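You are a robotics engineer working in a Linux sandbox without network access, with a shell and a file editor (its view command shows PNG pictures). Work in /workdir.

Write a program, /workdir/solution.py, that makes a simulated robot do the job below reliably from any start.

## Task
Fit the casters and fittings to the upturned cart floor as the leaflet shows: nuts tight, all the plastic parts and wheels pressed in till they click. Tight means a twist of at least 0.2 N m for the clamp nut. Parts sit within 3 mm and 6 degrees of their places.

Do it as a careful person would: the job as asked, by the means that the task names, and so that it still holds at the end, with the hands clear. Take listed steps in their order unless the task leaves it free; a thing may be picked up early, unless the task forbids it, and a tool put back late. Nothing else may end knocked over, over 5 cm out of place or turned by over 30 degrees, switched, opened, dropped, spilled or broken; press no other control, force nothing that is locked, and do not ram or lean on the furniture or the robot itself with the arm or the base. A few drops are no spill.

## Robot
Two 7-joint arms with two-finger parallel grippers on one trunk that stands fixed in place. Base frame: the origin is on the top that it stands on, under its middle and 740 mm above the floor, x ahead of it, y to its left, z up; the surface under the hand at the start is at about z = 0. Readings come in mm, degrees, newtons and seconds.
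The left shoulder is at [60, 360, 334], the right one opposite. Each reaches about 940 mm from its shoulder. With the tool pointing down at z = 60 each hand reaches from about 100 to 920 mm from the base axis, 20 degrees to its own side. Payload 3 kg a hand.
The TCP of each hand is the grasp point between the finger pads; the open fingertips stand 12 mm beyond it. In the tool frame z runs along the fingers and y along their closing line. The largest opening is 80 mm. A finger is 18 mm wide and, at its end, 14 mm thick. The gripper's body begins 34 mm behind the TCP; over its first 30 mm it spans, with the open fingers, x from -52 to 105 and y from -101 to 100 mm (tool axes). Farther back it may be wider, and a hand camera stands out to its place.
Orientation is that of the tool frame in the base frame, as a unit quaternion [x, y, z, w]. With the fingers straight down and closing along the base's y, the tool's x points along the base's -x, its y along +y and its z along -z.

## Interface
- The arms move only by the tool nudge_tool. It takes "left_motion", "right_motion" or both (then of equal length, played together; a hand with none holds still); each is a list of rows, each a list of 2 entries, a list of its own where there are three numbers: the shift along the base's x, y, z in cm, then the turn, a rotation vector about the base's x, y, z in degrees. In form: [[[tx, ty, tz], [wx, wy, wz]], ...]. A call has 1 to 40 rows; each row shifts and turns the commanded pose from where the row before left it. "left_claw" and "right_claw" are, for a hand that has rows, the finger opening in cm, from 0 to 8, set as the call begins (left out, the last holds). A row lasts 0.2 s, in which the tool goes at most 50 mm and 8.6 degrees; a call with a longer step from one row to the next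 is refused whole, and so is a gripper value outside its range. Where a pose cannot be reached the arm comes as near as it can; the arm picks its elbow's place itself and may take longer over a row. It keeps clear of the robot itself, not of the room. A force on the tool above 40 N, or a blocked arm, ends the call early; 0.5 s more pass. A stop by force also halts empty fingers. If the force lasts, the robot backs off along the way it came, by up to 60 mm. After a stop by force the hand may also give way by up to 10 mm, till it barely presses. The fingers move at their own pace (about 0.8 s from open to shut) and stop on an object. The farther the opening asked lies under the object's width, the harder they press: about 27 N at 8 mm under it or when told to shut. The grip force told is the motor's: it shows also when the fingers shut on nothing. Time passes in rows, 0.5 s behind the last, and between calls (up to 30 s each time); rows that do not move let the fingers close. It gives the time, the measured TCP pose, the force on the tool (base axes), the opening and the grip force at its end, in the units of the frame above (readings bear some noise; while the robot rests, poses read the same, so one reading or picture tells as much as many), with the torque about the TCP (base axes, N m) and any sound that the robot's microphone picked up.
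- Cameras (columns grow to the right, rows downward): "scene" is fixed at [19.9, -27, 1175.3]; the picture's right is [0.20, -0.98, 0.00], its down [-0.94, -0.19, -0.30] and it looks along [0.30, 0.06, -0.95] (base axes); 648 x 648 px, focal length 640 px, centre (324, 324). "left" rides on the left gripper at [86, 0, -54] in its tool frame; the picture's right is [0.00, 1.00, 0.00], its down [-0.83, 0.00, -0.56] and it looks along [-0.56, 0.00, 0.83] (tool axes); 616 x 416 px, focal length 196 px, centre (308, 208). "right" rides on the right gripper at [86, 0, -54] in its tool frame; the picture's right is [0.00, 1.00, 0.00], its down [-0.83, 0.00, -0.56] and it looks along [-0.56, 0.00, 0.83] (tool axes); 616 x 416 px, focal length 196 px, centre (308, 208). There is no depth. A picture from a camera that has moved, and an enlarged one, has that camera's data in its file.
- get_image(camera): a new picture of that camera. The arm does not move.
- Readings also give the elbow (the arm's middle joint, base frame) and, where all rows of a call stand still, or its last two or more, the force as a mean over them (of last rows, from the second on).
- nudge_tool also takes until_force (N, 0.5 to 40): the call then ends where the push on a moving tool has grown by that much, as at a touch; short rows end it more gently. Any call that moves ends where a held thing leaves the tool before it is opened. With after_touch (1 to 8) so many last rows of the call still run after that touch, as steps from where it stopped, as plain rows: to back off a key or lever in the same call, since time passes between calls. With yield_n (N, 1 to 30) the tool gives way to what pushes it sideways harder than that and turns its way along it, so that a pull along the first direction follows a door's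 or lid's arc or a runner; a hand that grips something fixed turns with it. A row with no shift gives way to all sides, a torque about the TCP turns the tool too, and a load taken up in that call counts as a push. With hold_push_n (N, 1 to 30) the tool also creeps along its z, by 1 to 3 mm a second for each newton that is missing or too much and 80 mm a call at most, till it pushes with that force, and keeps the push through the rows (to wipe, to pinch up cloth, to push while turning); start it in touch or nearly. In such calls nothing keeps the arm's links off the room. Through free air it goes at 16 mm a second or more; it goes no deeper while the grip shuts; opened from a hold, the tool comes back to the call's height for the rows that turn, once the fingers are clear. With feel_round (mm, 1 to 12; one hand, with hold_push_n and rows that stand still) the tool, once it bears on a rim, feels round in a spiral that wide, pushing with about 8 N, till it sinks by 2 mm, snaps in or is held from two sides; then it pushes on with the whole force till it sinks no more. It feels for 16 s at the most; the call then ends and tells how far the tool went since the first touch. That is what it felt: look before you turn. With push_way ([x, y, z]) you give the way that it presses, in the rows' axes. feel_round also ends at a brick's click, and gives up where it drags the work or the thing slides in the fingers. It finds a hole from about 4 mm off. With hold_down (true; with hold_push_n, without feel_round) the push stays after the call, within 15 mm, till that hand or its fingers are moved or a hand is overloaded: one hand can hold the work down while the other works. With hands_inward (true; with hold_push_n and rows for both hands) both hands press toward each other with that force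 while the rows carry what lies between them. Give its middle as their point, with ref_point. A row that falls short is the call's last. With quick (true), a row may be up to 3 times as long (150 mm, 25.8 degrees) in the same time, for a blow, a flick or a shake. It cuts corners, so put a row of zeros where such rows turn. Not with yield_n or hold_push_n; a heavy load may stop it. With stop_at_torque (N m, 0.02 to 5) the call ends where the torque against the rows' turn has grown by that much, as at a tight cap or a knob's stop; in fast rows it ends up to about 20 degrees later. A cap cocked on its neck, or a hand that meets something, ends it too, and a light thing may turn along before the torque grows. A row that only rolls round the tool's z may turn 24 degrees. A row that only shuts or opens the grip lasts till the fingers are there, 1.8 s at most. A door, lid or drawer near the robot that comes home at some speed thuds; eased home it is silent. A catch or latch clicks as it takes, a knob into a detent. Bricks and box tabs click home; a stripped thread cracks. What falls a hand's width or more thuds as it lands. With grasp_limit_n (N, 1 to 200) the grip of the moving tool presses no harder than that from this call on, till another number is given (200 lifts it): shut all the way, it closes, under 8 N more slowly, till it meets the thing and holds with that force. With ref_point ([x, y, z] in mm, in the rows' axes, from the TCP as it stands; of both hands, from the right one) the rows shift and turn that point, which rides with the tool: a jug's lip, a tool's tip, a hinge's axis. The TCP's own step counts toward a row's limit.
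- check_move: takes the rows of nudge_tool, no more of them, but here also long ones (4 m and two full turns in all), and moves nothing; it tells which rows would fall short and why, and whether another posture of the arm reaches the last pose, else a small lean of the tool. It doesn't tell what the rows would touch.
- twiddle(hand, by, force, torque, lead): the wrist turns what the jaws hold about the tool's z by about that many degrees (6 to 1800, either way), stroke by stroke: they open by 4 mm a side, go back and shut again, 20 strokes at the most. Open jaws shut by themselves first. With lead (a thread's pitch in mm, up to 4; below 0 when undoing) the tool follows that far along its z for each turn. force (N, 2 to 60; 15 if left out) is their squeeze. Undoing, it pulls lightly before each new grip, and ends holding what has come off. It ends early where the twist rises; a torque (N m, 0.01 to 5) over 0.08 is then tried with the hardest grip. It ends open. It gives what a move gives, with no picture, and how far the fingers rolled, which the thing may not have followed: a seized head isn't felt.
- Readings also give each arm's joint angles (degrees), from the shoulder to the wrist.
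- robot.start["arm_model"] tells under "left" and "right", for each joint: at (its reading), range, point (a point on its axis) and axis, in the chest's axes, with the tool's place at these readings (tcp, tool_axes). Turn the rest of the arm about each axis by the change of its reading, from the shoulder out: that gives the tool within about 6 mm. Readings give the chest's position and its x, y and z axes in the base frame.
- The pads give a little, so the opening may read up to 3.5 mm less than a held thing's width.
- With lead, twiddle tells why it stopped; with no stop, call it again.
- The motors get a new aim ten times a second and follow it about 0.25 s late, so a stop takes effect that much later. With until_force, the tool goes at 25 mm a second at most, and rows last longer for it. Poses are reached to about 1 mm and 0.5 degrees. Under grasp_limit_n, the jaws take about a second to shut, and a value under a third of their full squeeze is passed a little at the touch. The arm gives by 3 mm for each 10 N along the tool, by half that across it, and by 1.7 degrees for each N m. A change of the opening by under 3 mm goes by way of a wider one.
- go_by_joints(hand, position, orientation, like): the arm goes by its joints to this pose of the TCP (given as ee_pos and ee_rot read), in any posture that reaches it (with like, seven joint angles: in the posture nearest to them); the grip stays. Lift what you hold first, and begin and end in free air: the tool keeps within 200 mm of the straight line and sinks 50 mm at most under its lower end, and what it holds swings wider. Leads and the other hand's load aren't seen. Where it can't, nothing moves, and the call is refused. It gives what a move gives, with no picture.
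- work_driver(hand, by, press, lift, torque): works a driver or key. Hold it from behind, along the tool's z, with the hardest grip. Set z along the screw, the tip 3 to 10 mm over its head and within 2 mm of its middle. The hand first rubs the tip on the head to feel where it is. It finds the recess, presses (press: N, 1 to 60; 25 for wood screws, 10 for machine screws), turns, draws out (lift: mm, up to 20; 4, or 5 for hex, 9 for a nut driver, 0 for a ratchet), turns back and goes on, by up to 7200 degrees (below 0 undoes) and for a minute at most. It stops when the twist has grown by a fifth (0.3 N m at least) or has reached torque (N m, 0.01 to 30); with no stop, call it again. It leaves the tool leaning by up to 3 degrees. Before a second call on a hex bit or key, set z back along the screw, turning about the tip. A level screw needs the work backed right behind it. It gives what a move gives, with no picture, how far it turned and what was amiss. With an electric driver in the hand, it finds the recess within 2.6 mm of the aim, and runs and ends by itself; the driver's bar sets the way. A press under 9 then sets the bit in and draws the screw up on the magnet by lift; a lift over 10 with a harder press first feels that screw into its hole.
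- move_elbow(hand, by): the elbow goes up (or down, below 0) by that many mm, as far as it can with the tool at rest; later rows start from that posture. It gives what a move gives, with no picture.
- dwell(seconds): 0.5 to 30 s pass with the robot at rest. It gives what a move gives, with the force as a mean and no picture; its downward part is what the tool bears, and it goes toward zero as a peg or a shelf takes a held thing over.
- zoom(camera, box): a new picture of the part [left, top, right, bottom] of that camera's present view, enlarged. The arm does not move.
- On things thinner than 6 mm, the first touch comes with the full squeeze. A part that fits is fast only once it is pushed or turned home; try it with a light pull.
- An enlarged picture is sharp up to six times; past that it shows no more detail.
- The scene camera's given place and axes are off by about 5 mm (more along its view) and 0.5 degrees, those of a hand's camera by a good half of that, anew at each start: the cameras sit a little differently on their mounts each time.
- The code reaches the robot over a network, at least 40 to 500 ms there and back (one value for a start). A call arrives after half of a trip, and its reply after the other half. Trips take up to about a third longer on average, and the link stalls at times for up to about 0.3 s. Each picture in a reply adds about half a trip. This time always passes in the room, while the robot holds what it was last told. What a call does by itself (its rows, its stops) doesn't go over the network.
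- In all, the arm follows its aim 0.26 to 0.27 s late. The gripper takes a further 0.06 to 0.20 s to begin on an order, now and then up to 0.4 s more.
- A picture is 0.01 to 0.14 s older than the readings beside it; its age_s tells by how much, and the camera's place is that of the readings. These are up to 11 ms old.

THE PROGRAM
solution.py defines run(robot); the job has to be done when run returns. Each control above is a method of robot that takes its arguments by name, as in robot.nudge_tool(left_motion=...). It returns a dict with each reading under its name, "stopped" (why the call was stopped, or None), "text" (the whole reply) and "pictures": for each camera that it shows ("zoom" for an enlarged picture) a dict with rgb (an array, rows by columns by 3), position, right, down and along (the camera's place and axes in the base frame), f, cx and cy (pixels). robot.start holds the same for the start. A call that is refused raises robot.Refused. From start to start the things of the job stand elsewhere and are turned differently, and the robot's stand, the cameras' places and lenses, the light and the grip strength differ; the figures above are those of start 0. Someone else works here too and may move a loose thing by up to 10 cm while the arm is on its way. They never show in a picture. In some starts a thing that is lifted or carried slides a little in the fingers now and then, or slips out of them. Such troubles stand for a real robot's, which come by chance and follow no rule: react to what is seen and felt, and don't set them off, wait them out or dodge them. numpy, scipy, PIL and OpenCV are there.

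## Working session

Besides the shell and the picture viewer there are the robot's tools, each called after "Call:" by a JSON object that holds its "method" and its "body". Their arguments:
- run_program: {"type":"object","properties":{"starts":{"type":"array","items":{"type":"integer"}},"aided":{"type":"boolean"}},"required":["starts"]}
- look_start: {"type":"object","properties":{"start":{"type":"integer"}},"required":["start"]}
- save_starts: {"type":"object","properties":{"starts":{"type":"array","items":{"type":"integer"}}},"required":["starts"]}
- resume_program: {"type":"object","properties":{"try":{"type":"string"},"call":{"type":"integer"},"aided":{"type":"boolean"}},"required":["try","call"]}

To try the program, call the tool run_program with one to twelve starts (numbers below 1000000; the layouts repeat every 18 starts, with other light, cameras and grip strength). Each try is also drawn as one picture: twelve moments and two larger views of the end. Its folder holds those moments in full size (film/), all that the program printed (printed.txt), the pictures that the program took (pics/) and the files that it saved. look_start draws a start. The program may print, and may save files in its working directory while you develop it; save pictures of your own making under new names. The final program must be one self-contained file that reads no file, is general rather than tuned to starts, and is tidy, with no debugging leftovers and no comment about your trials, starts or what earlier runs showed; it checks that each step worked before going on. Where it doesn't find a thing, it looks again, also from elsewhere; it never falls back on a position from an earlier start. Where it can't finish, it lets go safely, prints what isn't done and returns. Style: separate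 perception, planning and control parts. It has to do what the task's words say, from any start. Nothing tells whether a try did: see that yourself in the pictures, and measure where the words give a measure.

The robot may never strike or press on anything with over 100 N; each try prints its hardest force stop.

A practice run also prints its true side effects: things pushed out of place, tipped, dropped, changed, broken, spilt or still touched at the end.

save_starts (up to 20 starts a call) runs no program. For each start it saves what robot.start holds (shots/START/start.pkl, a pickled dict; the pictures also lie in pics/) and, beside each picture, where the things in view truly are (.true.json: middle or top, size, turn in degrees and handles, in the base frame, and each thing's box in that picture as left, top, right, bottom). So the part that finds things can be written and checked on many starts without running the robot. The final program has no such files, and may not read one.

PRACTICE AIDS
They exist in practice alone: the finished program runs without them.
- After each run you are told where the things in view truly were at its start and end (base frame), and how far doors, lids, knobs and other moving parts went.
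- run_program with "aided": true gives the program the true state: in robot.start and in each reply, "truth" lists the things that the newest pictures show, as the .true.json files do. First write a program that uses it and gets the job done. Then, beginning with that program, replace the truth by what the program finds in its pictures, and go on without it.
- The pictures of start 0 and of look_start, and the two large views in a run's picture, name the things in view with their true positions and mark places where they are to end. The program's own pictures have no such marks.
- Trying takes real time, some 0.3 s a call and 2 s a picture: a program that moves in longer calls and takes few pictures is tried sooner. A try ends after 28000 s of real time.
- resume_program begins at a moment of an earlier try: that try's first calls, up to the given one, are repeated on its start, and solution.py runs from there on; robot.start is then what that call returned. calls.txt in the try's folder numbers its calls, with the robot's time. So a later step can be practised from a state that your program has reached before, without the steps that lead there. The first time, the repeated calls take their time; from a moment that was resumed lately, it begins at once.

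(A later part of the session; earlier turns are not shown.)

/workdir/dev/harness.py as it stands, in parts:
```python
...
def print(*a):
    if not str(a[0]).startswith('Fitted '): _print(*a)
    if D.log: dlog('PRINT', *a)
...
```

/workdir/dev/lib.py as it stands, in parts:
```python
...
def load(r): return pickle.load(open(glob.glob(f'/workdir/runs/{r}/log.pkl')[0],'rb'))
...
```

View /workdir/runs/049_start54/film.png

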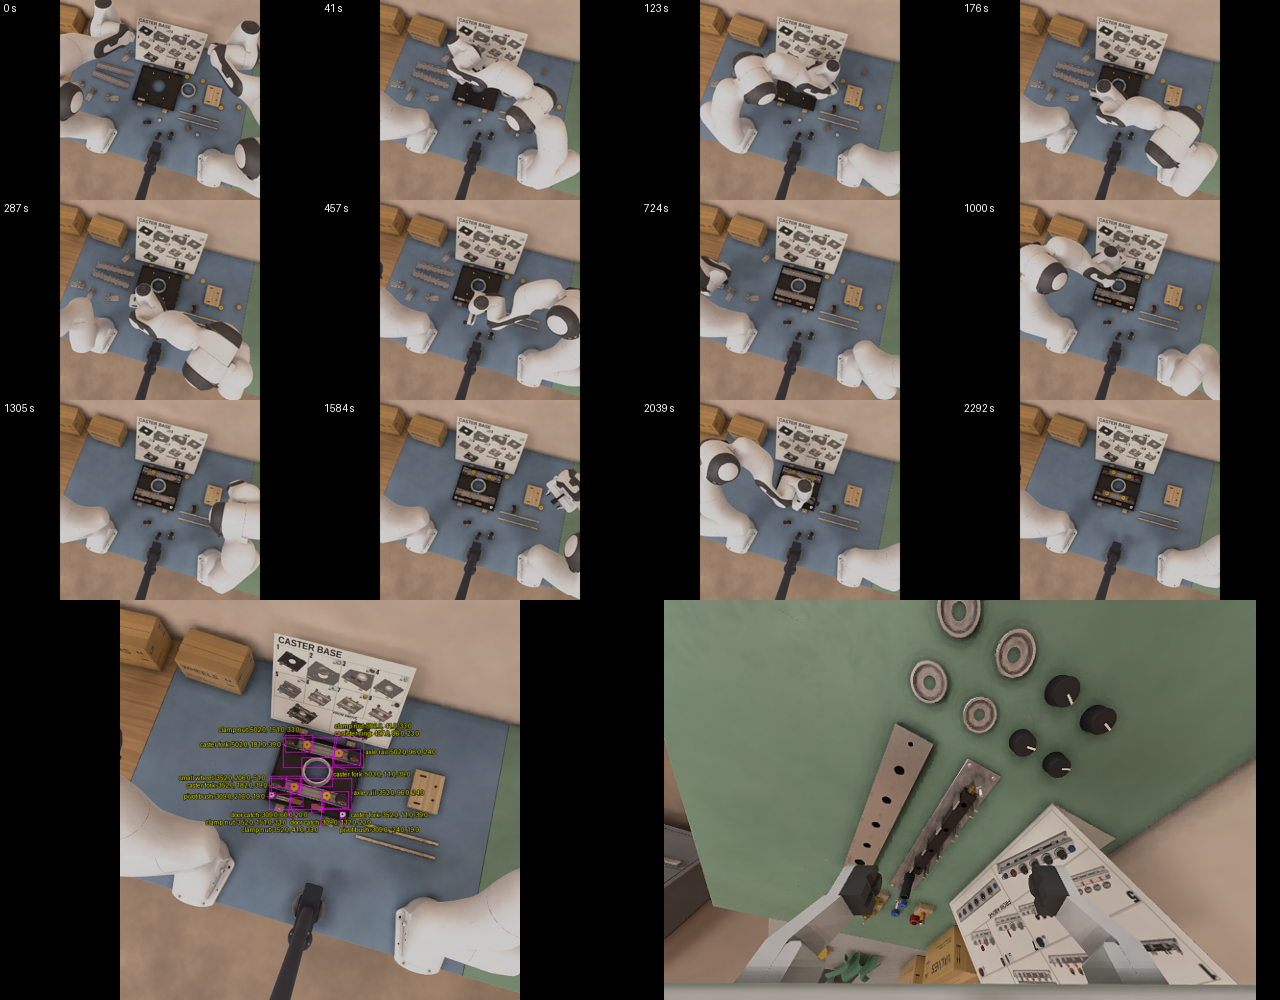

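```bash
cd /workdir && python - <<'E'
import glob,os,json,cv2,numpy as np
r='runs/049_start54'
fs=[f for f in sorted(glob.glob(r+'/pics/*.png')) if 592<int(os.path.basename(f).split('_')[0])<770]
ims=[]
for f in fs:
    j=json.load(open(f[:-4]+'.json')); print(os.path.basename(f), j['position'], j['along'], j['f'])
    im=cv2.resize(cv2.imread(f),(385,260)); cv2.putText(im,os.path.basename(f)[:3],(4,20),0,0.7,(0,255,255),2); ims.append(im)
while len(ims)%5: ims.append(ims[0]*0)
cv2.imwrite('view/a.png',np.vstack([np.hstack(ims[i:i+5]) for i in range(0,len(ims),5)]))
E
sed -n 592,680p runs/049_start54/calls.txt | awk '{printf "%s:%s:%s ", $1,$2,substr($4,1,2)}'; echo; sed -n 692,770p runs/049_start54/calls.txt | awk '{printf "%s:%s:%s ", $1,$2,substr($4,1,2)}'; sed -n 245,270p src/50_job.py
```

```text
605_zoom.png [471.7, -233.2, 131.9] [0.4572, 0.3233, -0.8285] 657.2
617_zoom.png [556.3, 216.3, 120.9] [-0.3594, -0.4257, -0.8304] 773.5
651_zoom.png [314.0, -365.8, 130.5] [0.5333, 0.1831, -0.8258] 655.8
661_zoom.png [378.1, -342.9, 253.5] [0.0703, 0.0271, -0.9972] 261.2
666_zoom.png [456.3, -387.9, 244.2] [-0.2527, 0.2061, -0.9453] 265.4
674_zoom.png [476.8, -308.3, 131.2] [-0.5341, -0.176, -0.827] 655.8
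685_zoom.png [520.5, -290.2, 211.8] [-0.5282, -0.1928, -0.827] 260.1
692_zoom.png [379.0, -327.2, 253.6] [0.0596, -0.0442, -0.9972] 262.3
701_zoom.png [345.6, -453.3, 133.3] [0.5583, 0.0137, -0.8295] 662.5
716_zoom.png [439.6, 99.5, 123.6] [0.4099, -0.3816, -0.8285] 783.6
760_zoom.png [491.4, -304.3, 98.3] [-0.7672, -0.2595, -0.5866] 590.5
592:1186.8:nu 593:1187.8:nu 594:1190.2:nu 595:1198.1:nu 596:1198.1:ch 597:1198.2:ch 598:1198.5:ch 599:1204.0:nu 600:1204.8:nu 601:1204.9:zo 602:1205.4:ch 603:1206.7:nu 604:1208.9:nu 605:1209.9:nu 606:1211.5:nu 607:1215.3:nu 608:1215.7:ch 609:1217.3:nu 610:1218.3:nu 611:1218.4:zo 612:1218.6:ch 613:1227.2:nu 614:1229.4:nu 615:1230.4:nu 616:1230.5:zo 617:1239.5:nu 618:1239.5:ch 619:1239.6:ch 620:1239.8:ch 621:1242.1:nu 622:1242.8:nu 623:1242.9:zo 624:1243.5:ch 625:1244.8:nu 626:1246.8:nu 627:1247.8:nu 628:1248.8:nu 629:1250.6:nu 630:1254.4:nu 631:1254.7:ch 632:1255.7:nu 633:1256.7:nu 634:1256.8:zo 635:1257.0:ch 636:1265.7:nu 637:1268.1:nu 638:1268.2:ch 639:1274.4:nu 640:1275.4:nu 641:1275.5:zo 642:1285.5:nu 643:1285.6:ch 644:1285.6:ch 645:1287.5:nu 646:1291.6:go 647:1291.8:ch 648:1293.6:nu 649:1294.4:nu 650:1294.5:zo 651:1295.1:ch 652:1296.4:nu 653:1298.6:nu 654:1300.2:nu 655:1301.2:nu 656:1302.4:nu 657:1304.8:nu 658:1306.9:nu 659:1310.3:go 660:1310.6:ch 661:1313.6:nu 662:1314.4:nu 663:1315.2:nu 664:1315.2:zo 665:1319.0:nu 666:1320.0:nu 667:1321.0:nu 668:1322.0:nu 669:1323.0:nu 670:1324.0:nu 671:1325.0:nu 672:1326.5:nu 673:1328.7:nu 674:1330.1:nu 675:1332.5:nu 676:1332.6:ch 677:1334.4:nu 678:1335.2:nu 679:1337.0:nu 680:1338.0:nu 
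692:1514.0:nu 693:1515.7:nu 694:1517.3:nu 695:1518.9:nu 696:1520.5:nu 697:1521.5:nu 698:1523.9:nu 699:1534.3:nu 700:1534.4:ch 701:1534.5:ch 702:1534.7:ch 703:1543.4:nu 704:1545.5:nu 705:1546.4:nu 706:1546.5:zo 707:1547.1:ch 708:1548.4:nu 709:1550.6:nu 710:1551.6:nu 711:1553.1:nu 712:1557.0:nu 713:1557.2:ch 714:1558.5:nu 715:1559.5:nu 716:1559.5:zo 717:1559.7:ch 718:1568.3:nu 719:1570.5:nu 720:1571.5:nu 721:1571.6:zo 722:1584.1:nu 723:1584.2:ch 724:1584.3:ch 725:1584.5:ch 726:1586.8:nu 727:1587.5:nu 728:1587.6:zo 729:1588.3:ch 730:1589.6:nu 731:1591.8:nu 732:1592.8:nu 733:1594.4:nu 734:1598.3:nu 735:1598.6:ch 736:1600.0:nu 737:1601.0:nu 738:1601.1:zo 739:1601.3:ch 740:1606.7:nu 741:1607.7:nu 742:1607.8:zo 743:1617.8:nu 744:1617.8:ch 745:1617.9:ch 746:1618.2:ch 747:1623.7:nu 748:1624.5:nu 749:1624.5:zo 750:1625.1:ch 751:1625.9:nu 752:1628.3:nu 753:1629.7:nu 754:1630.9:nu 755:1633.3:nu 756:1633.6:ch 757:1634.4:nu 758:1637.5:nu 759:1638.3:nu 760:1639.1:nu 761:1639.2:zo 762:1641.2:nu 763:1642.4:nu 764:1644.2:nu 765:1645.2:nu 766:1647.6:nu 767:1647.7:ch 768:1648.9:nu 769:1649.7:nu 770:1651.5:nu                 self.things.remove(thing)

    def look_anew(self, place):
        """Finds out how things lie round a place where something went wrong."""
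        self.things = [thing for thing in self.things if thing not in self.loose() or norm((thing.middle - place)[:2]) > 15]
        yaw = self.hand.yaw
        views = [self.look_at(np.r_[place[:2], 15], 240, 190, side, 20) for side in (yaw, yaw + 120)]
        self.forget_moved(views)
        self.take_stock(views)

    # ---------------------------------------------------------------- handling

    def pick(self, thing, plan):
        """Takes a part and lifts it, unless the plan no longer suits what is seen; tells which."""
        hand, before = self.use(plan.hand), thing.pose
        hand.grip(80)
        for pose in (thing.pose @ plan.grip, plan.target @ plan.grip):
            if not hand.can_take(pose):
                self.planner.shunned.append((hand.name, pose))
                return False
        self.travel(hand, shift(z=HOVER) @ thing.pose @ plan.grip)
        hand.play([STILL])
        views = [hand.close_up(thing.middle, thing.kind.shape.radius + 30)]
        self.astray = thing.middle
        if not self.refit(views, thing):
            self.planner.shunned.append((hand.name, thing.pose @ plan.grip))
```

View /workdir/view/a.png

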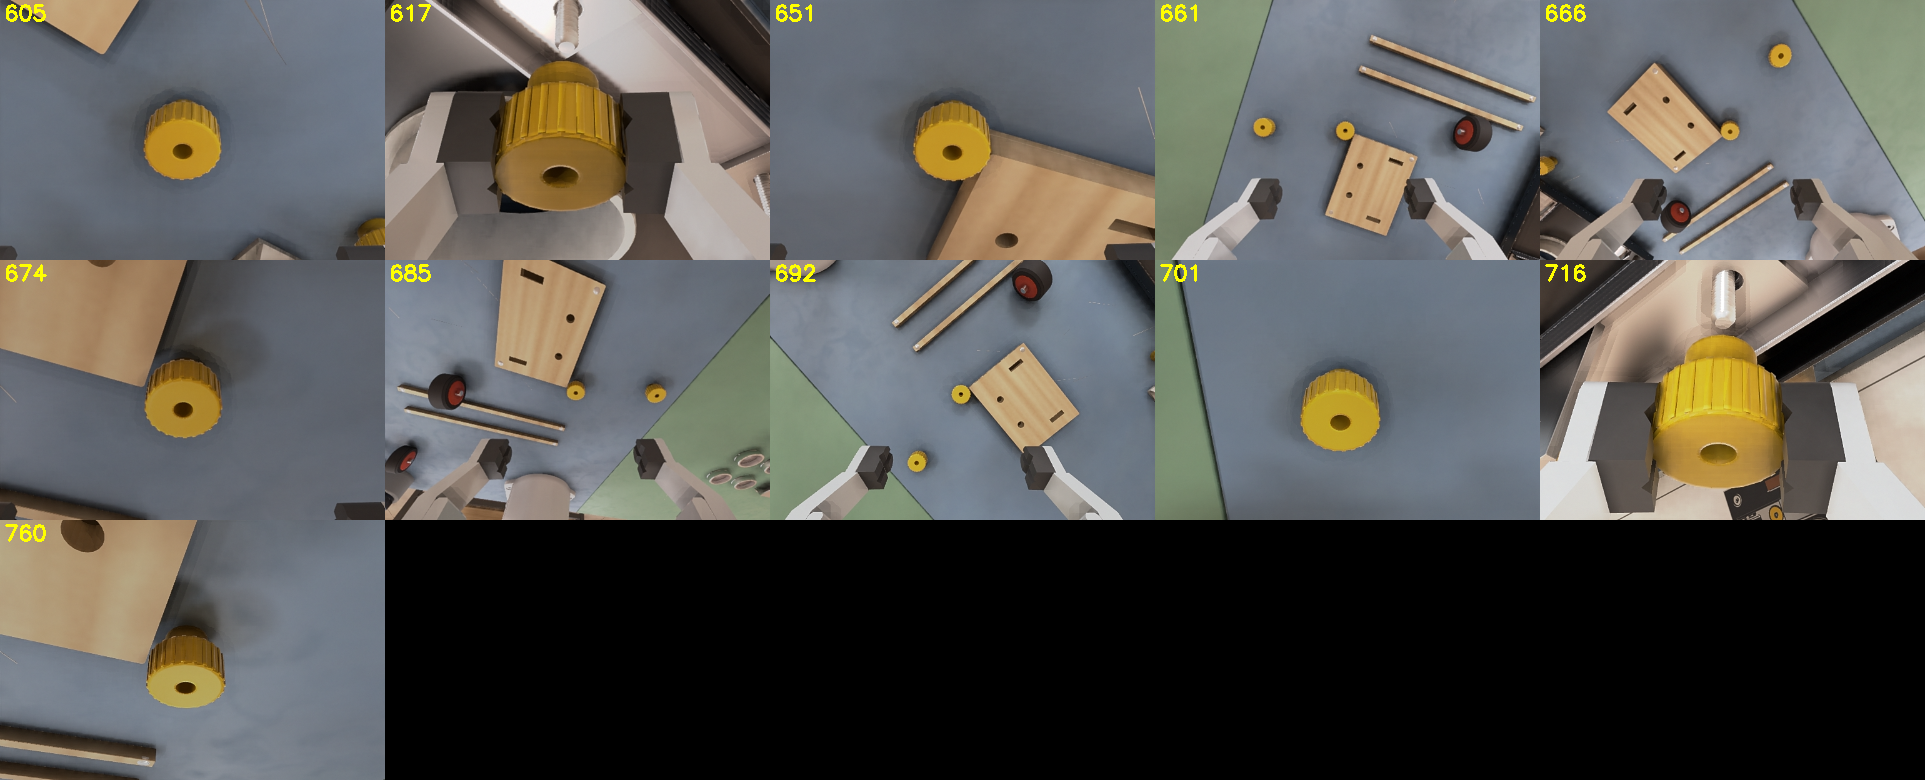

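```bash
cd /workdir && cat src/20_vision.py
```

```text
# ======================================================================================================
# Perception
# ======================================================================================================

CAMERA_IN_TOOL = np.array([[0.0, -0.8269, -0.5624, 85.8], [1.0, 0.0, 0.0, 0.0],
                           [0.0, -0.5624, 0.8269, -53.5], [0.0, 0.0, 0.0, 1.0]])

PLAN_STEP = 2.0
PLAN = np.stack(np.meshgrid(np.arange(-20, 800, PLAN_STEP), np.arange(-780, 780, PLAN_STEP), indexing="ij"), axis=-1)


class Mount:
    """How a hand camera sits: its small offset from the place that its pictures give."""

    def __init__(self):
        self.error = np.zeros(6)
        self.correction = np.eye(4)
        self.table_colour = np.array([-0.17, 0.0, 4.7])

    def set(self, error):
        self.error = np.array(error)
        self.correction = shift(*error[:3]) @ turn(*error[3:])


def ramp(values, zero, one):
    return np.clip((values - zero) / (one - zero), 0, 1)


def colour_classes(rgb, mount):
    """How well (0 to 1) each pixel suits each class of colour. The blue of the table serves as the reference."""
    red, green, blue = cv2.split(np.log(cv2.GaussianBlur(rgb, (0, 0), 0.7).astype(np.float32) + 4))
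    channels = [red - blue, green - (red + blue) / 2, (red + green + blue) / 3]
    blueish = (channels[0] < -0.04) & (np.abs(channels[1]) < 0.07) & (channels[2] > 4)
    if blueish.mean() > 0.04:
        mount.table_colour = np.array([np.median(channel[blueish][::7]) for channel in channels])
    warm, lime, light = (channel - np.float32(usual) for channel, usual in zip(channels, mount.table_colour))
    tinted, vivid, grey = ramp(warm, 0.07, 0.17), ramp(warm, 0.6, 0.85), ramp(np.abs(lime), 0.11, 0.07)
    hue, lit = lime / np.maximum(warm, 0.3), ramp(light + 0.7 * vivid, -1.1, -0.8)
    washed_out = ramp(warm, 0.32, 0.45) * ramp(hue, 0.2, 0.25) * ramp(hue, 0.5, 0.42) * ramp(light, -0.3, -0.1)
    return {
        "table": (1 - tinted) * grey * ramp(light, 0.6, 0.45),
        "pale": np.maximum(tinted, ramp(light, 0.45, 0.6)) * grey * ramp(warm, 0.68, 0.55) * ramp(light, -0.55, -0.3),
        "black": tinted * ramp(light, -0.2, -0.5) * (1 - vivid * lit),
        "red": ramp(warm, 0.4, 0.6) * ramp(hue, -0.13, -0.19) * ramp(light, -1.3, -1.0),
        "brown": ramp(warm, 0.4, 0.62) * ramp(hue, -0.19, -0.13) * ramp(hue, 0.07, 0.03) * lit,
        "wood": ramp(warm, 0.3, 0.45) * ramp(hue, 0.0, 0.05) * ramp(hue, 0.22, 0.17) * ramp(light, -1.0, -0.7),
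        "yellow": np.maximum(vivid * ramp(hue, 0.15, 0.21), washed_out)}


class View:
    """A picture of a hand camera. Pixel coordinates count from the middle of the first pixel."""

    def __init__(self, picture, mount, opening):
        self.rgb = np.ascontiguousarray(picture["rgb"])
        self.mount, self.opening = mount, opening
        self.given = frame([picture[key] for key in ("right", "down", "along")], picture["position"])
        self.tool = self.given @ inv(CAMERA_IN_TOOL)
        self.f = picture["f"]
        self.centre = np.array([picture["cx"], picture["cy"]]) - 0.5
        self.size = np.array(self.rgb.shape[1::-1])
        self._outlines = {}

    @property
    def pose(self):
        return self.given @ self.mount.correction

    @cached_property
    def colours(self):
        return {name: (255 * share).astype(np.uint8) for name, share in colour_classes(self.rgb, self.mount).items()}

    def coloured(self, names):
        """How well (0 to 1) each pixel suits one of the classes of colour."""
        return np.max([self.colours[name] for name in names], axis=0) / np.float32(255)

    def local(self, points):
        pose = self.pose
        return (points - pose[:3, 3]) @ pose[:3, :3]

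    def project(self, points):
        local = self.local(points)
        return self.centre + self.f * local[..., :2] / np.maximum(local[..., 2:], 1.0)

    def scale(self, point):
        """Pixels per mm at a point."""
        return self.f / max(self.local(point)[2], 1.0)

    def holds(self, pixels, border=0):
        return np.all((pixels >= border) & (pixels <= self.size - 1 - border), axis=-1)

    def hidden(self, points, triangles):
        """Which of the points lie behind one of the triangles."""
        eye = self.pose[:3, 3]
        a, b, c = np.moveaxis(triangles - eye, 1, 0)
        sides = np.stack([np.cross(b, c), np.cross(c, a), np.cross(a, b)])
        volume = np.sum(a * sides[0], axis=1)
        sides = (sides[:, volume < -1e-6] / volume[volume < -1e-6, None]).astype(np.float32)
        u, v, w = sides @ (points - eye).T.astype(np.float32)
        return np.any((u >= 0) & (v >= 0) & (w >= 0) & (u + v + w > 1.004), axis=0)

    def shows(self, point, things):
        """Whether a point is in plain view among the things, and neither far off nor seen at a low angle."""
        return (self.scale(point) > 0.45 and angle_between(self.pose[:3, 3] - point, UP) < 48
                and self.sample(~self.hand_mask, self.project(point + circle(20, 0, sides=6))).all()
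                and not self.hidden(point[None], np.concatenate([thing.triangles for thing in things]))[0])

    def silhouette(self, triangles, grow=0):
        mask = np.zeros(self.rgb.shape[:2], np.uint8)
        local = self.local(triangles)
        facing = np.sum(np.cross(local[:, 0], local[:, 1]) * local[:, 2], axis=1) < 0
        triangles = triangles[facing & (local[..., 2].min(axis=1) > 5)]
        for corners in np.clip(self.project(triangles) * 8, -1e5, 1e5).round().astype(np.int32):
            cv2.fillConvexPoly(mask, corners, 1, shift=3)
        return (cv2.dilate(mask, np.ones((2 * grow + 1,) * 2, np.uint8)) if grow else mask) > 0

    def outline(self, thing):
        """The flat indices of the pixels that a thing covers."""
        key = thing.kind, thing.pose.tobytes()
        if key not in self._outlines:
            self._outlines[key] = np.flatnonzero(self.silhouette(thing.triangles, grow=2)).astype(np.int32)
        return self._outlines[key]

    def plan_homography(self, z):
        """From (column, row) of the plan at the height z to pixels."""
        pose = self.pose
        lens = np.array([[self.f, 0, self.centre[0]], [0, self.f, self.centre[1]], [0, 0, 1]])
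        return lens @ pose[:3, :3].T @ np.c_[[0, PLAN_STEP, 0], [PLAN_STEP, 0, 0], np.r_[PLAN[0, 0], z] - pose[:3, 3]]

    def slopes(self, blur):
        """The gradient of the three colours, scaled so that a step reads alike at every blur."""
        return self._slopes(max(0.7, round(blur * 2) / 2))

    @lru_cache(12)
    def _slopes(self, blur):
        smooth = cv2.GaussianBlur(np.sqrt(self.rgb.astype(np.float32) + 8), (0, 0), blur)
        return [cv2.Sobel(smooth, -1, dx, 1 - dx, scale=np.hypot(blur, 0.8) / 8) for dx in (1, 0)]

    def edge_strength(self, pixels, normals, blur):
        """0 to 1: how clearly an edge runs through each pixel, square to its normal."""
        pixels = pixels.astype(np.float32)
        gx, gy = (cv2.remap(slope, pixels, None, cv2.INTER_LINEAR) for slope in self.slopes(blur))
        across = norm(gx * normals[..., :1] + gy * normals[..., 1:], axis=-1)
        along = norm(gy * normals[..., :1] - gx * normals[..., 1:], axis=-1)
        strength = np.maximum(across - along, 0)
        return strength / (strength + 0.3)

    @lru_cache(8)
    def edge_maps(self, tolerance):
        """For eight directions of the normal: the clearest edge within the tolerance (pixels) of each pixel."""
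        gx, gy = self.slopes(min(tolerance / 3, 2.0))
        xx, xy, yy = ((a * b).sum(axis=2) for a, b in ((gx, gx), (gx, gy), (gy, gy)))
        maps = []
        for angle in np.arange(8) * np.pi / 8:
            c, s = np.float32(np.cos(angle)), np.float32(np.sin(angle))
            across = np.abs(c * c * xx + 2 * c * s * xy + s * s * yy)
            strength = np.maximum(np.sqrt(across) - 1.5 * np.sqrt(np.abs(xx + yy - across)), 0)
            maps.append(cv2.dilate(strength / (strength + 0.3), np.ones((2 * tolerance + 1,) * 2, np.uint8)))
        return (255 * np.array(maps)).astype(np.uint8)

    def edges_at(self, pixels, normals, tolerance):
        """0 to 1: the clearest edge within the tolerance of each pixel that runs square to its normal."""
        direction = np.round(np.arctan2(normals[:, 1], normals[:, 0]) * 8 / np.pi).astype(int) % 8
        return self.sample(self.edge_maps(tolerance), pixels, direction) / 255

    def sample(self, image, pixels, layer=0):
        """The image's values at the pixels; 0 outside the picture."""
        (width, height), (column, row) = self.size, ((pixels[..., axis] + 0.5).astype(np.int32) for axis in (0, 1))
        inside = (column > 0) & (column < width) & (row > 0) & (row < height)
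        return image.take((layer * height + row) * width + column, mode="clip") * inside

    @cached_property
    def hand(self):
        return np.concatenate([apply(self.tool, PALM)] + [
            apply(self.tool @ turn(z=angle) @ shift(y=self.opening / 2), FINGER) for angle in (0, 180)])

    @cached_property
    def hand_mask(self):
        mask = self.silhouette(self.hand, grow=round(2 * self.f / 100))
        mask[max(0, int(self.centre[1] + 0.76 * self.f)):] = True
        return mask


def visible_edges(view, shape, pose, screens=None, most=400):
    """The edge points of a shape that a view shows, with their tangents, in the shape's own frame."""
    rays = shape.points - apply(inv(pose), view.pose[:3, 3])
    first, second = np.sum(rays * shape.first, axis=1) < 0, np.sum(rays * shape.second, axis=1) < 0
    index = np.flatnonzero((first != second) | (shape.sharp & first))
    index = index[view.holds(view.project(apply(pose, shape.points[index])), 3)]
    if len(index) > most:
        index = index[np.linspace(0, len(index) - 1, most).astype(int)]
    triangles = apply(pose, shape.triangles)
    triangles = np.concatenate([triangles, view.hand] + ([] if screens is None else [screens]))
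    index = index[~view.hidden(apply(pose, shape.points[index]), triangles)]
    return shape.points[index], shape.tangents[index]


def edge_pixels(view, pose, points, tangents):
    pixels = view.project(apply(pose, points))
    direction = unit(view.project(apply(pose, points + 0.2 * tangents)) - pixels)
    return pixels, direction[:, ::-1] * [-1, 1]


def edge_support(view, shapes, pose, screens=None):
    """0 to 1: how clearly the view shows an edge at each of the visible edge points of the shapes."""
    points, tangents = map(np.concatenate, zip(*(visible_edges(view, shape, pose, screens, 250) for shape in shapes)))
    if len(points) < 8:
        return np.zeros(1)
    scale = view.scale(apply(pose, shapes[0].middle))
    pixels, normals = edge_pixels(view, pose, points, tangents)
    offsets = np.linspace(-1, 1, 3)[:, None] * max(0.6, 0.3 * scale)
    return view.edge_strength(pixels[:, None] + offsets * normals[:, None], normals[:, None], scale / 4).max(axis=1)


def match_edges(view, pixels, normals, reach):
    """For each model edge point, the way (pixels) along its normal to the picture's edge, and a weight."""
    offsets = np.linspace(-reach, reach, 21)
    strength = view.edge_strength(pixels[:, None] + offsets[:, None] * normals[:, None], normals[:, None], reach / 5)
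    left, middle, right = strength[:, :-2], strength[:, 1:-1], strength[:, 2:]
    peaks = np.where((middle > left) & (middle >= right), middle, 0) * np.exp(-1.2 * (offsets[1:-1] / reach) ** 2)
    best = np.arange(len(pixels)), peaks.argmax(axis=1)
    fraction = (left[best] - right[best]) / np.minimum(2 * (left[best] + right[best] - 2 * middle[best]), -1e-6)
    return offsets[1:-1][best[1]] + np.clip(fraction, -0.5, 0.5) * reach / 10, np.where(peaks[best] > 0, middle[best], 0)


def align(sights, spread, reaches, screens=None, most=400):
    """The parameters x for which the model edges lie on the pictures' edges.

    sights(x) lists (view, shape, pose), spread gives the usual size of each parameter, and reaches the
    distances (mm) over which edges are sought, one for each round.
    """
    x, spread = np.zeros(len(spread)), np.asarray(spread, float) + 1e-6
    for reach in reaches:
        matches = {}
        for number, (view, shape, pose) in enumerate(sights(x)):
            points, tangents = visible_edges(view, shape, pose, screens, most)
            if len(points) >= 8:
                pixels, normals = edge_pixels(view, pose, points, tangents)
                width = max(2.0, reach * view.scale(apply(pose, points.mean(axis=0))))
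                way, weight = match_edges(view, pixels, normals, width)
                matches[number] = points, normals / width, pixels + way[:, None] * normals, weight
        if not matches:
            break

        def misses(values):
            seen = sights(values)
            return np.concatenate([np.sum((seen[number][0].project(apply(seen[number][2], points)) - found) * normals, axis=1)
                                   for number, (points, normals, found, _) in matches.items()])

        miss = misses(x)
        jacobian = np.stack([(misses(x + step) - miss) / 0.01 for step in np.eye(len(x)) * 0.01], axis=1)
        trust, step = np.concatenate([match[3] for match in matches.values()]) ** 2, np.zeros(len(x))
        for tolerance in (0.8, 0.5, 0.3, 0.2, 0.2):
            weighted = jacobian.T * trust / (1 + ((miss + jacobian @ step) / tolerance) ** 2) ** 2
            prior = 1 / (spread ** 2 + (x + step) ** 2 / 4)
            step = -np.linalg.solve(weighted @ jacobian + np.diag(prior), weighted @ miss + prior * x)
        x = x + step
    sights(x)
    return x


def plan_of(views, image_of, z):
    """The images of the views laid on the plan at the height z; the view from most nearly above counts most."""
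    total, weights = 0, 1e-6
    for view in views:
        warp, eye = view.plan_homography(z), view.pose
        seen, image = (cv2.warpPerspective(image.astype(np.float32), warp, PLAN.shape[1::-1], flags=cv2.WARP_INVERSE_MAP | 1)
                       for image in (~view.hand_mask, image_of(view)))
        ahead = (PLAN - eye[:2, 3]) @ eye[:2, 2] > eye[2, 3] * eye[2, 2]
        weight = seen * ahead * (np.sum((PLAN - eye[:2, 3]) ** 2, axis=2) / eye[2, 3] ** 2 + 1) ** -3
        total, weights = total + weight * image, weights + weight
    return (total / weights).astype(np.float32)


def table_region(views):
    """The cells of the plan that belong to this table; the things on the tables beside it are other people's."""
    blue = ndimage.binary_opening(plan_of(views, lambda view: view.coloured(["table"]), 0) > 0.6, np.ones((7, 7)))
    labels, _ = ndimage.label(blue)
    sizes = np.bincount(labels.ravel())
    rows, columns = np.nonzero(blue & (sizes > 0.1 * sizes[1:].max(initial=0))[labels])
    region = np.zeros(PLAN.shape[:2], np.uint8)
    if len(rows):
        cv2.fillConvexPoly(region, cv2.convexHull(np.c_[columns, rows].astype(np.int32)), 1)
    return ndimage.binary_erosion(region, iterations=7)
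< truncated lines 284-308 >
...s + 25]
        return np.concatenate(near) if near else None

    def has_room(self, pose):
        thing = Thing(self.kind, pose)
        return not any(pierces(thing, other.pose) if other.kind is FLOOR else thing.overlaps(other)
                       for other in self.known if other.kind is not ARM_FOOT)

    def best_views(self, point, most=3):
        def worth(view):
            pixels = view.project(point + min(self.kind.shape.radius, 60) * 0.7 * circle(1, 0, sides=6))
            return view.sample(~view.hand_mask, pixels).mean() ** 2 * view.scale(point) * unit(view.pose[:3, 3] - point)[2]
        ranked = sorted(self.views, key=worth, reverse=True)[:most]
        return [view for view in ranked if worth(view) > 0.25 * worth(ranked[0])]

    def quality(self, views, pose, screens):
        """0 to 1: how well the edges and the colour in the views suit the thing at a pose."""
        shape, sums = self.kind.shape, np.zeros(5)
        for view in views:
            edges, scale = edge_support(view, [shape], pose, screens), view.scale(apply(pose, shape.middle))
            if len(edges) < 8:
                continue
            outline = view.silhouette(apply(pose, shape.triangles))
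            border = cv2.dilate(outline.view(np.uint8), np.ones((3, 3)), iterations=int(3 + 2 * scale)) > cv2.dilate(
                outline.view(np.uint8), np.ones((3, 3)), iterations=2)
            inside, outside = self.evidence(view)[outline], self.evidence(view)[border]
            if len(inside) and len(outside):
                sums += len(edges) * scale * np.array([1, edges.mean(), np.maximum(inside, 0).mean(),
                                                       max(np.abs(inside).mean(), 0.5), np.maximum(outside, 0).mean()])
        _, edges, coloured, telling, spilt = sums / max(sums[0], 1e-9)
        return edges * (coloured / max(telling, 1e-9)) * (1 - 0.7 * spilt)

    def scan(self, views, pose, offsets, step, screens):
        """(score, pose) for the offset, on a grid of that step, at which a pose suits the views best."""
        shape, edge_sum, colour_sum, count = self.kind.shape, 0, 0, 0
        skin_points = shape.skin[np.linspace(0, len(shape.skin) - 1, 50).astype(int)]
        for view in views:
            points, tangents = visible_edges(view, shape, pose, screens, 110)
            if len(points) < 8:
                continue
            normals = edge_pixels(view, pose, points, tangents)[1]
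            spots = apply(pose, np.concatenate([points, skin_points]))
            pixels = view.project(spots + np.eye(4, 3)[:, None])
            pixels = np.tensordot(np.c_[offsets, 1 - offsets.sum(axis=1)].astype(np.float32), pixels.astype(np.float32), 1)
            tolerance = max(1, round(0.6 * step * view.scale(np.r_[apply(pose, shape.middle)[:2], 15])))
            edge_sum += view.edges_at(pixels[:, :len(points)], normals, tolerance).sum(axis=1)
            colour_sum += view.sample(self.evidence(view), pixels[:, len(points):]).mean(axis=1) * len(points)
            count += len(points)
        scores = edge_sum / count * (1 + colour_sum / count) if count else np.zeros(1)
        return scores.max(), shift(*offsets[scores.argmax()]) @ pose

    def refine(self, views, pose, screens, reach=3.0, level=True):
        """The pose nearby at which the edges fit; if level, at the same height and tilt."""
        shape = self.kind.shape
        middle = apply(pose, shape.middle)
        reaches = np.geomspace(reach, max(0.6, min(reach, 2 / views[0].scale(middle))), 4 if level else 6)
        axes = np.eye(6)[[0, 1, 5]] if level else np.eye(6)
        step = align(lambda x: [(view, shape, moved(pose, x @ axes, middle)) for view in views],
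                     axes @ [reach, reach, reach, 8, 8, 5], reaches, screens, 250)
        return moved(pose, step @ axes, middle)

    def near(self, point, radius, rests=None, guesses=()):
        """(quality, pose) of the best fit with its middle about within a radius of a point, in one of the ways of lying."""
        kind, step = self.kind, max(2.0, radius / 7)
        rests = rests or [shift(z=z) @ rest for rest in kind.rests for z in supports(self.known, point)]
        point = np.r_[point[:2], apply(rests[-1], kind.shape.middle)[2]]
        views, screens, offsets = self.best_views(point), self.screens(point), disc(radius, step)
        yaw_step = np.clip(np.degrees(2 * step / kind.shape.radius), 3, 15)
        poses = [shift(*point[:2]) @ turn(z=yaw) @ rest for rest in rests
                 for yaw in (np.arange(0, kind.period(rest), yaw_step) if kind.period(rest) > 15 else [0])]
        ranked = sorted((self.scan(views[:2], pose, offsets, step, screens) for pose in poses), key=lambda guess: -guess[0])
        fits, starts = [(0.0, None)], []
        for score, pose in ranked:
            lie = kind.lie(pose)
            alike = [other for way, other in starts if way == lie]
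            if score > 0.7 * ranked[0][0] and len(alike) < 3 and not any(
                    angle_between(pose[:2, :3].ravel(), other[:2, :3].ravel()) < 20 and abs(pose[2, 3] - other[2, 3]) < 1
                    for other in alike):
                starts.append((lie, pose))
        for lie, pose in starts + [(kind.lie(guess), guess) for guess in guesses]:
            pose = self.refine(views, pose, screens, max(3.0, radius / 5))
            if self.has_room(pose):
                fits.append((self.quality(views, pose, screens) * (0.95 if lie else 1), pose))
        return max(fits, key=lambda fit: fit[0])

    def by_edges(self, pose):
        """The pose close by at which the edges alone show the thing beyond doubt, or None. Glare can hide its colour."""
        middle = apply(pose, self.kind.shape.middle)
        views, screens = self.best_views(middle), self.screens(middle)
        if not views:
            return None
        pose = self.refine(views, pose, screens)
        return pose if np.mean([edge_support(view, [self.kind.shape], pose, screens).mean() for view in views]) > 0.6 else None

    def likeness(self, pose, screens):
        """(0 to 1, the length of the edges in view) for a thing at a pose, which may lie on things of its own colour."""
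        kind, edges, colours, length = self.kind, [], [[0]], 0
        points = apply(pose, kind.shape.skin[::1 + len(kind.shape.skin) // 300])
        for view in self.views:
            edges.append(edge_support(view, [kind.shape], pose, screens))
            length += len(visible_edges(view, kind.shape, pose, screens, 5000)[0])
            pixels = view.project(points if screens is None else points[~view.hidden(points, screens)])
            colours.append(view.sample(view.coloured(kind.colours + kind.trim), pixels)[view.sample(~view.hand_mask, pixels)])
        return np.concatenate(edges).mean() ** 1.5 * np.concatenate(colours).mean() ** 0.5, length

    def anyhow(self, point, guesses):
        """(quality, pose) of the best fit near a point, at any tilt and height. This takes views from several sides."""
        kind, shape, views = self.kind, self.kind.shape, self.views
        step = np.clip(shape.radius / 6, 4, 12)
        screens, offsets = self.screens(point), disc(4.5 * step, step, np.arange(0, 45, step))
        poses = [shift(*point[:2]) @ turn(z=yaw) @ pose for pose in kind.tumbles(1.2 * step)
                 for yaw in np.arange(0, kind.period(pose), np.degrees(1.7 * step / shape.radius))]
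        tries, fits, chance = [(guess, reach) for guess in guesses for reach in (2, step)], [], np.random.default_rng(0)
        for _, pose in sorted((self.scan(views, pose, offsets, step, None) for pose in poses), key=lambda guess: -guess[0]):
            if len(tries) < 32 and all(kind.gap(pose, other) > 1.5 * step for other, _ in tries):
                tries.append((pose, step))
        for reach, leaders in ((step / 1.5, 4), (step / 2, 2), (0, 0)):
            for pose in (self.refine(views, guess, screens, way, level=False) for guess, way in tries):
                if self.has_room(pose) and Thing(kind, pose).bottom > -3:
                    fits.append((*self.likeness(pose, screens), pose))
            fits.sort(key=lambda fit: -fit[0] * fit[1] ** 0.5)
            spans = np.ptp(shape.corners, axis=0)[[[1, 2], [0, 2], [0, 1]]].max(axis=1)
            spread = reach * np.r_[0.75, 0.75, 0.75, 2.2 * np.degrees(1 / spans)]
            tries = [(pose @ moved(np.eye(4), chance.normal(0, spread), shape.middle), reach)
                     for _, _, pose in fits[:leaders] for _ in range(4)]
        return fits[0][::2] if fits else (0.0, None)

    def spots(self, most, region=None):
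        """Places on the table whose colour suggests the kind, the likeliest first."""
        shape = self.kind.shape
        levels = (shape.middle[2], shape.middle[2] + 16) if shape.radius < 45 else (5,)
        plans = [plan_of(self.views, self.evidence, z) for z in levels]
        best = np.full(PLAN.shape[:2], -1, np.float32)
        half = int(shape.radius / PLAN_STEP) + 7
        rest = self.kind.rests[0]
        for yaw in np.arange(0, self.kind.period(rest), 15 if shape.radius < 100 else 5):
            footprint = np.zeros((2 * half + 1,) * 2, np.uint8)
            for corners in apply(turn(z=yaw) @ rest, shape.triangles)[..., 1::-1] / PLAN_STEP + half:
                cv2.fillConvexPoly(footprint, corners.round().astype(np.int32), 1)
            border = cv2.dilate(footprint, np.ones((11, 11))) - cv2.dilate(footprint, np.ones((5, 5)))
            template = footprint / footprint.sum() - 0.5 * border / border.sum()
            for plan in plans:
                best = np.maximum(best, cv2.filter2D(plan, -1, template.astype(np.float32), borderType=cv2.BORDER_CONSTANT))
        if region is not None:
            best[~region] = -1
        spots = []
        while len(spots) < most and best.max() > 0.1:
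            spots.append(PLAN[np.unravel_index(best.argmax(), best.shape)])
            best[norm(PLAN - spots[-1], axis=2) < min(shape.radius, 30) + 3] = -1
        return spots


def stripes_in(view, plays=(0, 0)):
    """(view, shape, pose) for the stripe on each finger."""
    return [(view, mark, view.tool @ shift(y=side * view.opening / 2 + play))
            for mark, side, play in zip(STRIPE_MARKS, (1, -1), plays)]


def rough_error(views):
    """How far a camera is shifted on its mount, to a millimetre or two, going by where it sees the fingers."""
    offsets, scores = disc(11, 1, np.arange(-15, 16)), 0
    for view, shape, pose in itertools.chain(*map(stripes_in, views)):
        normals = edge_pixels(view, pose, shape.points[::3], shape.tangents[::3])[1]
        local = apply(inv(view.given) @ pose, shape.points[::3]) - offsets[:, None]
        scores += view.edges_at(view.centre + view.f * local[..., :2] / local[..., 2:], normals, 2).mean(axis=1)
    return np.r_[offsets[scores.argmax()], 0, 0, 0]


def calibrate(views, floor):
    """Sets the mounts of both cameras from their views of the floor and of the fingers.

    Gives how well (0 to 1) the worse camera's pictures suit the result, and the floor's true pose.
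    """
    mounts = list(dict.fromkeys(view.mount for view in views))
    groups = [[view for view in views if view.mount is mount] for mount in mounts]
    for mount, group in zip(mounts, groups):
        mount.set(rough_error(group))
    errors, search = [mount.error for mount in mounts], Search(views, FLOOR, [])
    fits = [search.scan(views, floor @ turn(z=yaw), disc(14, 1), 2, None) for yaw in range(-3, 4)]
    floor = max(fits, key=lambda fit: fit[0])[1]

    def sights(x):
        seen = [(view, FLOOR_FACE, moved(floor, np.r_[x[:2], 0, 0, 0, x[2]])) for view in views]
        for mount, group, error, own in zip(mounts, groups, errors, x[3:].reshape(-1, 8)):
            mount.set(error + own[:6])
            seen += [sight for view in group for sight in stripes_in(view, own[6:])]
        return seen

    seen = sights(align(sights, [2, 2, 0.5] + [2, 2, 2, 0.3, 0.3, 0.3, 0.3, 0.3] * len(mounts), (3, 3, 2, 2, 1.5, 1, 1)))
    support = [[edge_support(view, [shape], pose).mean() for view, shape, pose in seen if view.mount is mount]
               for mount in mounts]
    return np.mean(support, axis=1).min(), seen[0][2]


def supports(known, point):
    """The heights at which something may stand near a point."""
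    heights = [0.0]
    for thing in known:
        local = apply(inv(thing.pose), np.r_[point[:2], 0])[:2]
        corners = thing.kind.shape.corners
        if thing.kind in (BLOCK, FLOOR) and np.all((local > corners[:, :2].min(axis=0)) & (local < corners[:, :2].max(axis=0))):
            heights = [8.0, 16.0] if thing.kind is BLOCK else [0.0, FLOOR_TOP]
    return heights


def find_station(views, region):
    """The floor and the other large things on the table."""
    known = [Thing(ARM_FOOT, shift(*foot)) for foot in FEET] + [Thing(POST_FOOT, shift())]
    for kind, radius in ((FLOOR, 20), (LEAFLET, 42), (BLOCK, 20), (STRIPS, 20), (CARTON, 42)):
        search = Search(views, kind, known)
        fits = [search.near(spot, radius) for spot in search.spots(2, ndimage.binary_dilation(region, iterations=30))]
        quality, pose = max(fits, key=lambda fit: fit[0], default=(0, None))
        if quality > 0.35:
            known += [Thing(each, pose) for each in (FLOOR_PIECES if kind is FLOOR else [kind])]
    return known


def find_parts(views, known, kind, count, region):
    """Up to count more things of a kind, each with the quality of its fit."""
    if not count:
        return []
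    search = Search(views, kind, known)
    fits = [search.near(spot, 20 if kind.shape.radius > 45 else 12) for spot in search.spots(count + 5, region)]
    found = []
    for quality, pose in sorted(fits, key=lambda fit: -fit[0]):
        if quality > 0.05 and len(found) < count + 1:
            thing = Thing(kind, pose)
            if not any(thing.overlaps(other) or norm(thing.middle - other.middle) < 12 for _, other in found):
                found.append((quality, thing))
    return found


def find_in_hand(view, kind, expected):
    """(quality, pose in the tool's frame) of a held part. It can slide and swivel between the pads, but little else."""
    shapes = [kind.shape, *kind.details]

    def fit_from(start):
        def held(x):
            return view.tool @ moved(start, x, np.zeros(3))
        step = align(lambda x: [(view, shape, held(x)) for shape in shapes], [1.5, 0.5, 0.7, 0.3, 1.5, 0.5],
                     (5, 4, 3, 2, 1.2, 0.8, 0.6, 0.6))
        return edge_support(view, shapes, held(step)).mean(), inv(view.tool) @ held(step)

    best = max((fit_from(shift(x) @ expected) for x in (0, -3, 3)), key=lambda fit: fit[0])
    if best[0] < 0.6:
        for x, z, swivel in itertools.product((0, -6, 6), (0, 5, -5), (0, -5, 5, -12, 12, -20, 20)):
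            best = max(best, fit_from(shift(x, 0, z + 6) @ turn(y=swivel) @ shift(z=-6) @ expected), key=lambda fit: fit[0])
    return best
```

```bash
cd /workdir && grep -n "BLOCK\|STRIPS\|^BUSH\|^PLAN" -A3 src/10_models.py | head -70; cat dev/cpl.py | head -50; ls runs/049_start55/pics | grep png | sed -n 1,110p | tr '\n' ' '
```

```text
200:BUSH = Kind("pivot bush", Shape(lathe([(0, 0), (3.7, 0), (4.6, 2), (4.6, 10), (8.2, 10), (9, 10.8), (9, 22.8),
201-                                       (8, 23.8), (0, 23.8)]), marks=[circle(3, 23.85)], spacing=0.7),
202-            ("pale",), 2, ROUND, ((0, 0, 0), (64, 0, 0), (90, 0, 0), (180, 0, 0)),
203-            holds_across(ROUND[:12], 18, (0, 0), (11, 23)) + hold_by_ends(24, 3.5), (0, 0, 15))
--
234:BLOCK = Kind("block", Shape(box((-66.2, 66.2), (-50.1, 50.1), (0, 16)), spacing=2), ("wood",))
235:STRIPS = Kind("strips", Shape(*[box((x - 4.2, x + 4.2), (-131.6, 131.6), (0, 8)) for x in (-23, 23)], spacing=2),
236-              ("wood", "pale"))
237-ARM_FOOT = Kind("arm foot", Shape(lathe([(0, 0), (72, 0), (72, 140), (60, 150), (60, 300), (0, 300)]),
238-                                  hull([(x, side * y, z) for side in (-1, 1) for z in (0, 20)
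# load the dev build offline with a checkpoint:  from cpl import *; job=cp('014_start2',107)
import subprocess,glob,pickle,types,sys
_s=''.join(open(f).read() for f in sorted(glob.glob('/workdir/src/*.py')))+"\nQUICK=False\nRESUME=None\nSTOP=None\n"+open('/workdir/dev/harness.py').read()
exec(compile(_s,'sol','exec'),globals())
def dlog(*a): print(*a)
def rd(run): return glob.glob(f'/workdir/runs/{run}*')[0]
def cp(run,n): return restore(types.SimpleNamespace(), f'{rd(run)}/cp{n}.pkl')
def vw(run,n,mount=None):
    p,e,tc,o=pickle.load(open(f'{rd(run)}/v{n}.pkl','rb')); m=mount or Mount()
    if not mount: m.set(e); m.table_colour=tc
    return View(p,m,o)
def draw(view,items,scale=1):
    im=cv2.resize(view.rgb,None,fx=scale,fy=scale,interpolation=cv2.INTER_CUBIC)
    for (shape,pose),c in zip(items,itertools.cycle([(255,0,0),(0,200,0),(0,0,255),(255,0,255)])):
        for x,y in (view.project(apply(pose,visible_edges(view,shape,pose)[0]))+.5)*scale-.5: cv2.circle(im,(int(round(x)),int(round(y))),0 if scale==1 else 1,c,-1)
    return im
def show(ims,cols=2,name='a'):
    h=max(i.shape[0] for i in ims); w=max(i.shape[1] for i in ims); rows=-(-len(ims)//cols); out=np.zeros((rows*h,cols*w,3),np.uint8)
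    for k,i in enumerate(ims): out[k//cols*h:k//cols*h+i.shape[0],k%cols*w:k%cols*w+i.shape[1]]=i
    cv2.imwrite(f'/workdir/view/{name}.png',out[...,::-1])
000_left.png 000_right.png 000_scene.png 003_left.png 004_right.png 007_left.png 008_right.png 010_left.png 011_right.png 014_left.png 015_right.png 024_zoom.png 028_zoom.png 034_zoom.png 038_zoom.png 047_zoom.png 051_zoom.png 057_zoom.png 061_zoom.png 069_zoom.png 080_zoom.png 095_zoom.png 1003_zoom.png 1012_zoom.png 1022_zoom.png 1029_zoom.png 1034_zoom.png 1041_zoom.png 1047_zoom.png 1054_zoom.png 1059_zoom.png 1063_zoom.png 1068_zoom.png 1072_zoom.png 1078_zoom.png 1087_left.png 1088_right.png 1090_left.png 1091_right.png 1093_left.png 1094_right.png 1096_left.png 1097_right.png 1103_zoom.png 1108_zoom.png 1112_zoom.png 111_zoom.png 1120_zoom.png 1126_zoom.png 1132_zoom.png 1138_zoom.png 1143_zoom.png 1147_zoom.png 1153_zoom.png 1159_zoom.png 1163_zoom.png 1170_zoom.png 1177_zoom.png 1188_zoom.png 1193_zoom.png 1197_zoom.png 1203_zoom.png 1209_zoom.png 1219_zoom.png 1226_zoom.png 1233_zoom.png 1239_zoom.png 1243_zoom.png 1247_zoom.png 1253_zoom.png 1260_zoom.png 1268_left.png 1269_right.png 1271_left.png 1272_right.png 1274_left.png 1275_right.png 1277_left.png 1278_right.png 1284_zoom.png 1290_zoom.png 1297_zoom.png 129_zoom.png 1303_zoom.png 1309_zoom.png 1313_zoom.png 1320_zoom.png 1324_zoom.png 1328_zoom.png 1335_zoom.png 1342_zoom.png 1348_zoom.png 134_zoom.png 1356_zoom.png 1365_zoom.png 1369_zoom.png 1377_zoom.png 1388_zoom.png 1395_zoom.png 1402_zoom.png 1408_zoom.png 1412_zoom.png 1416_zoom.png 1420_zoom.png 1426_zoom.png 142_zoom.png 1432_zoom.png 1439_zoom.png 1447_zoom.png 1455_left.png 
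```

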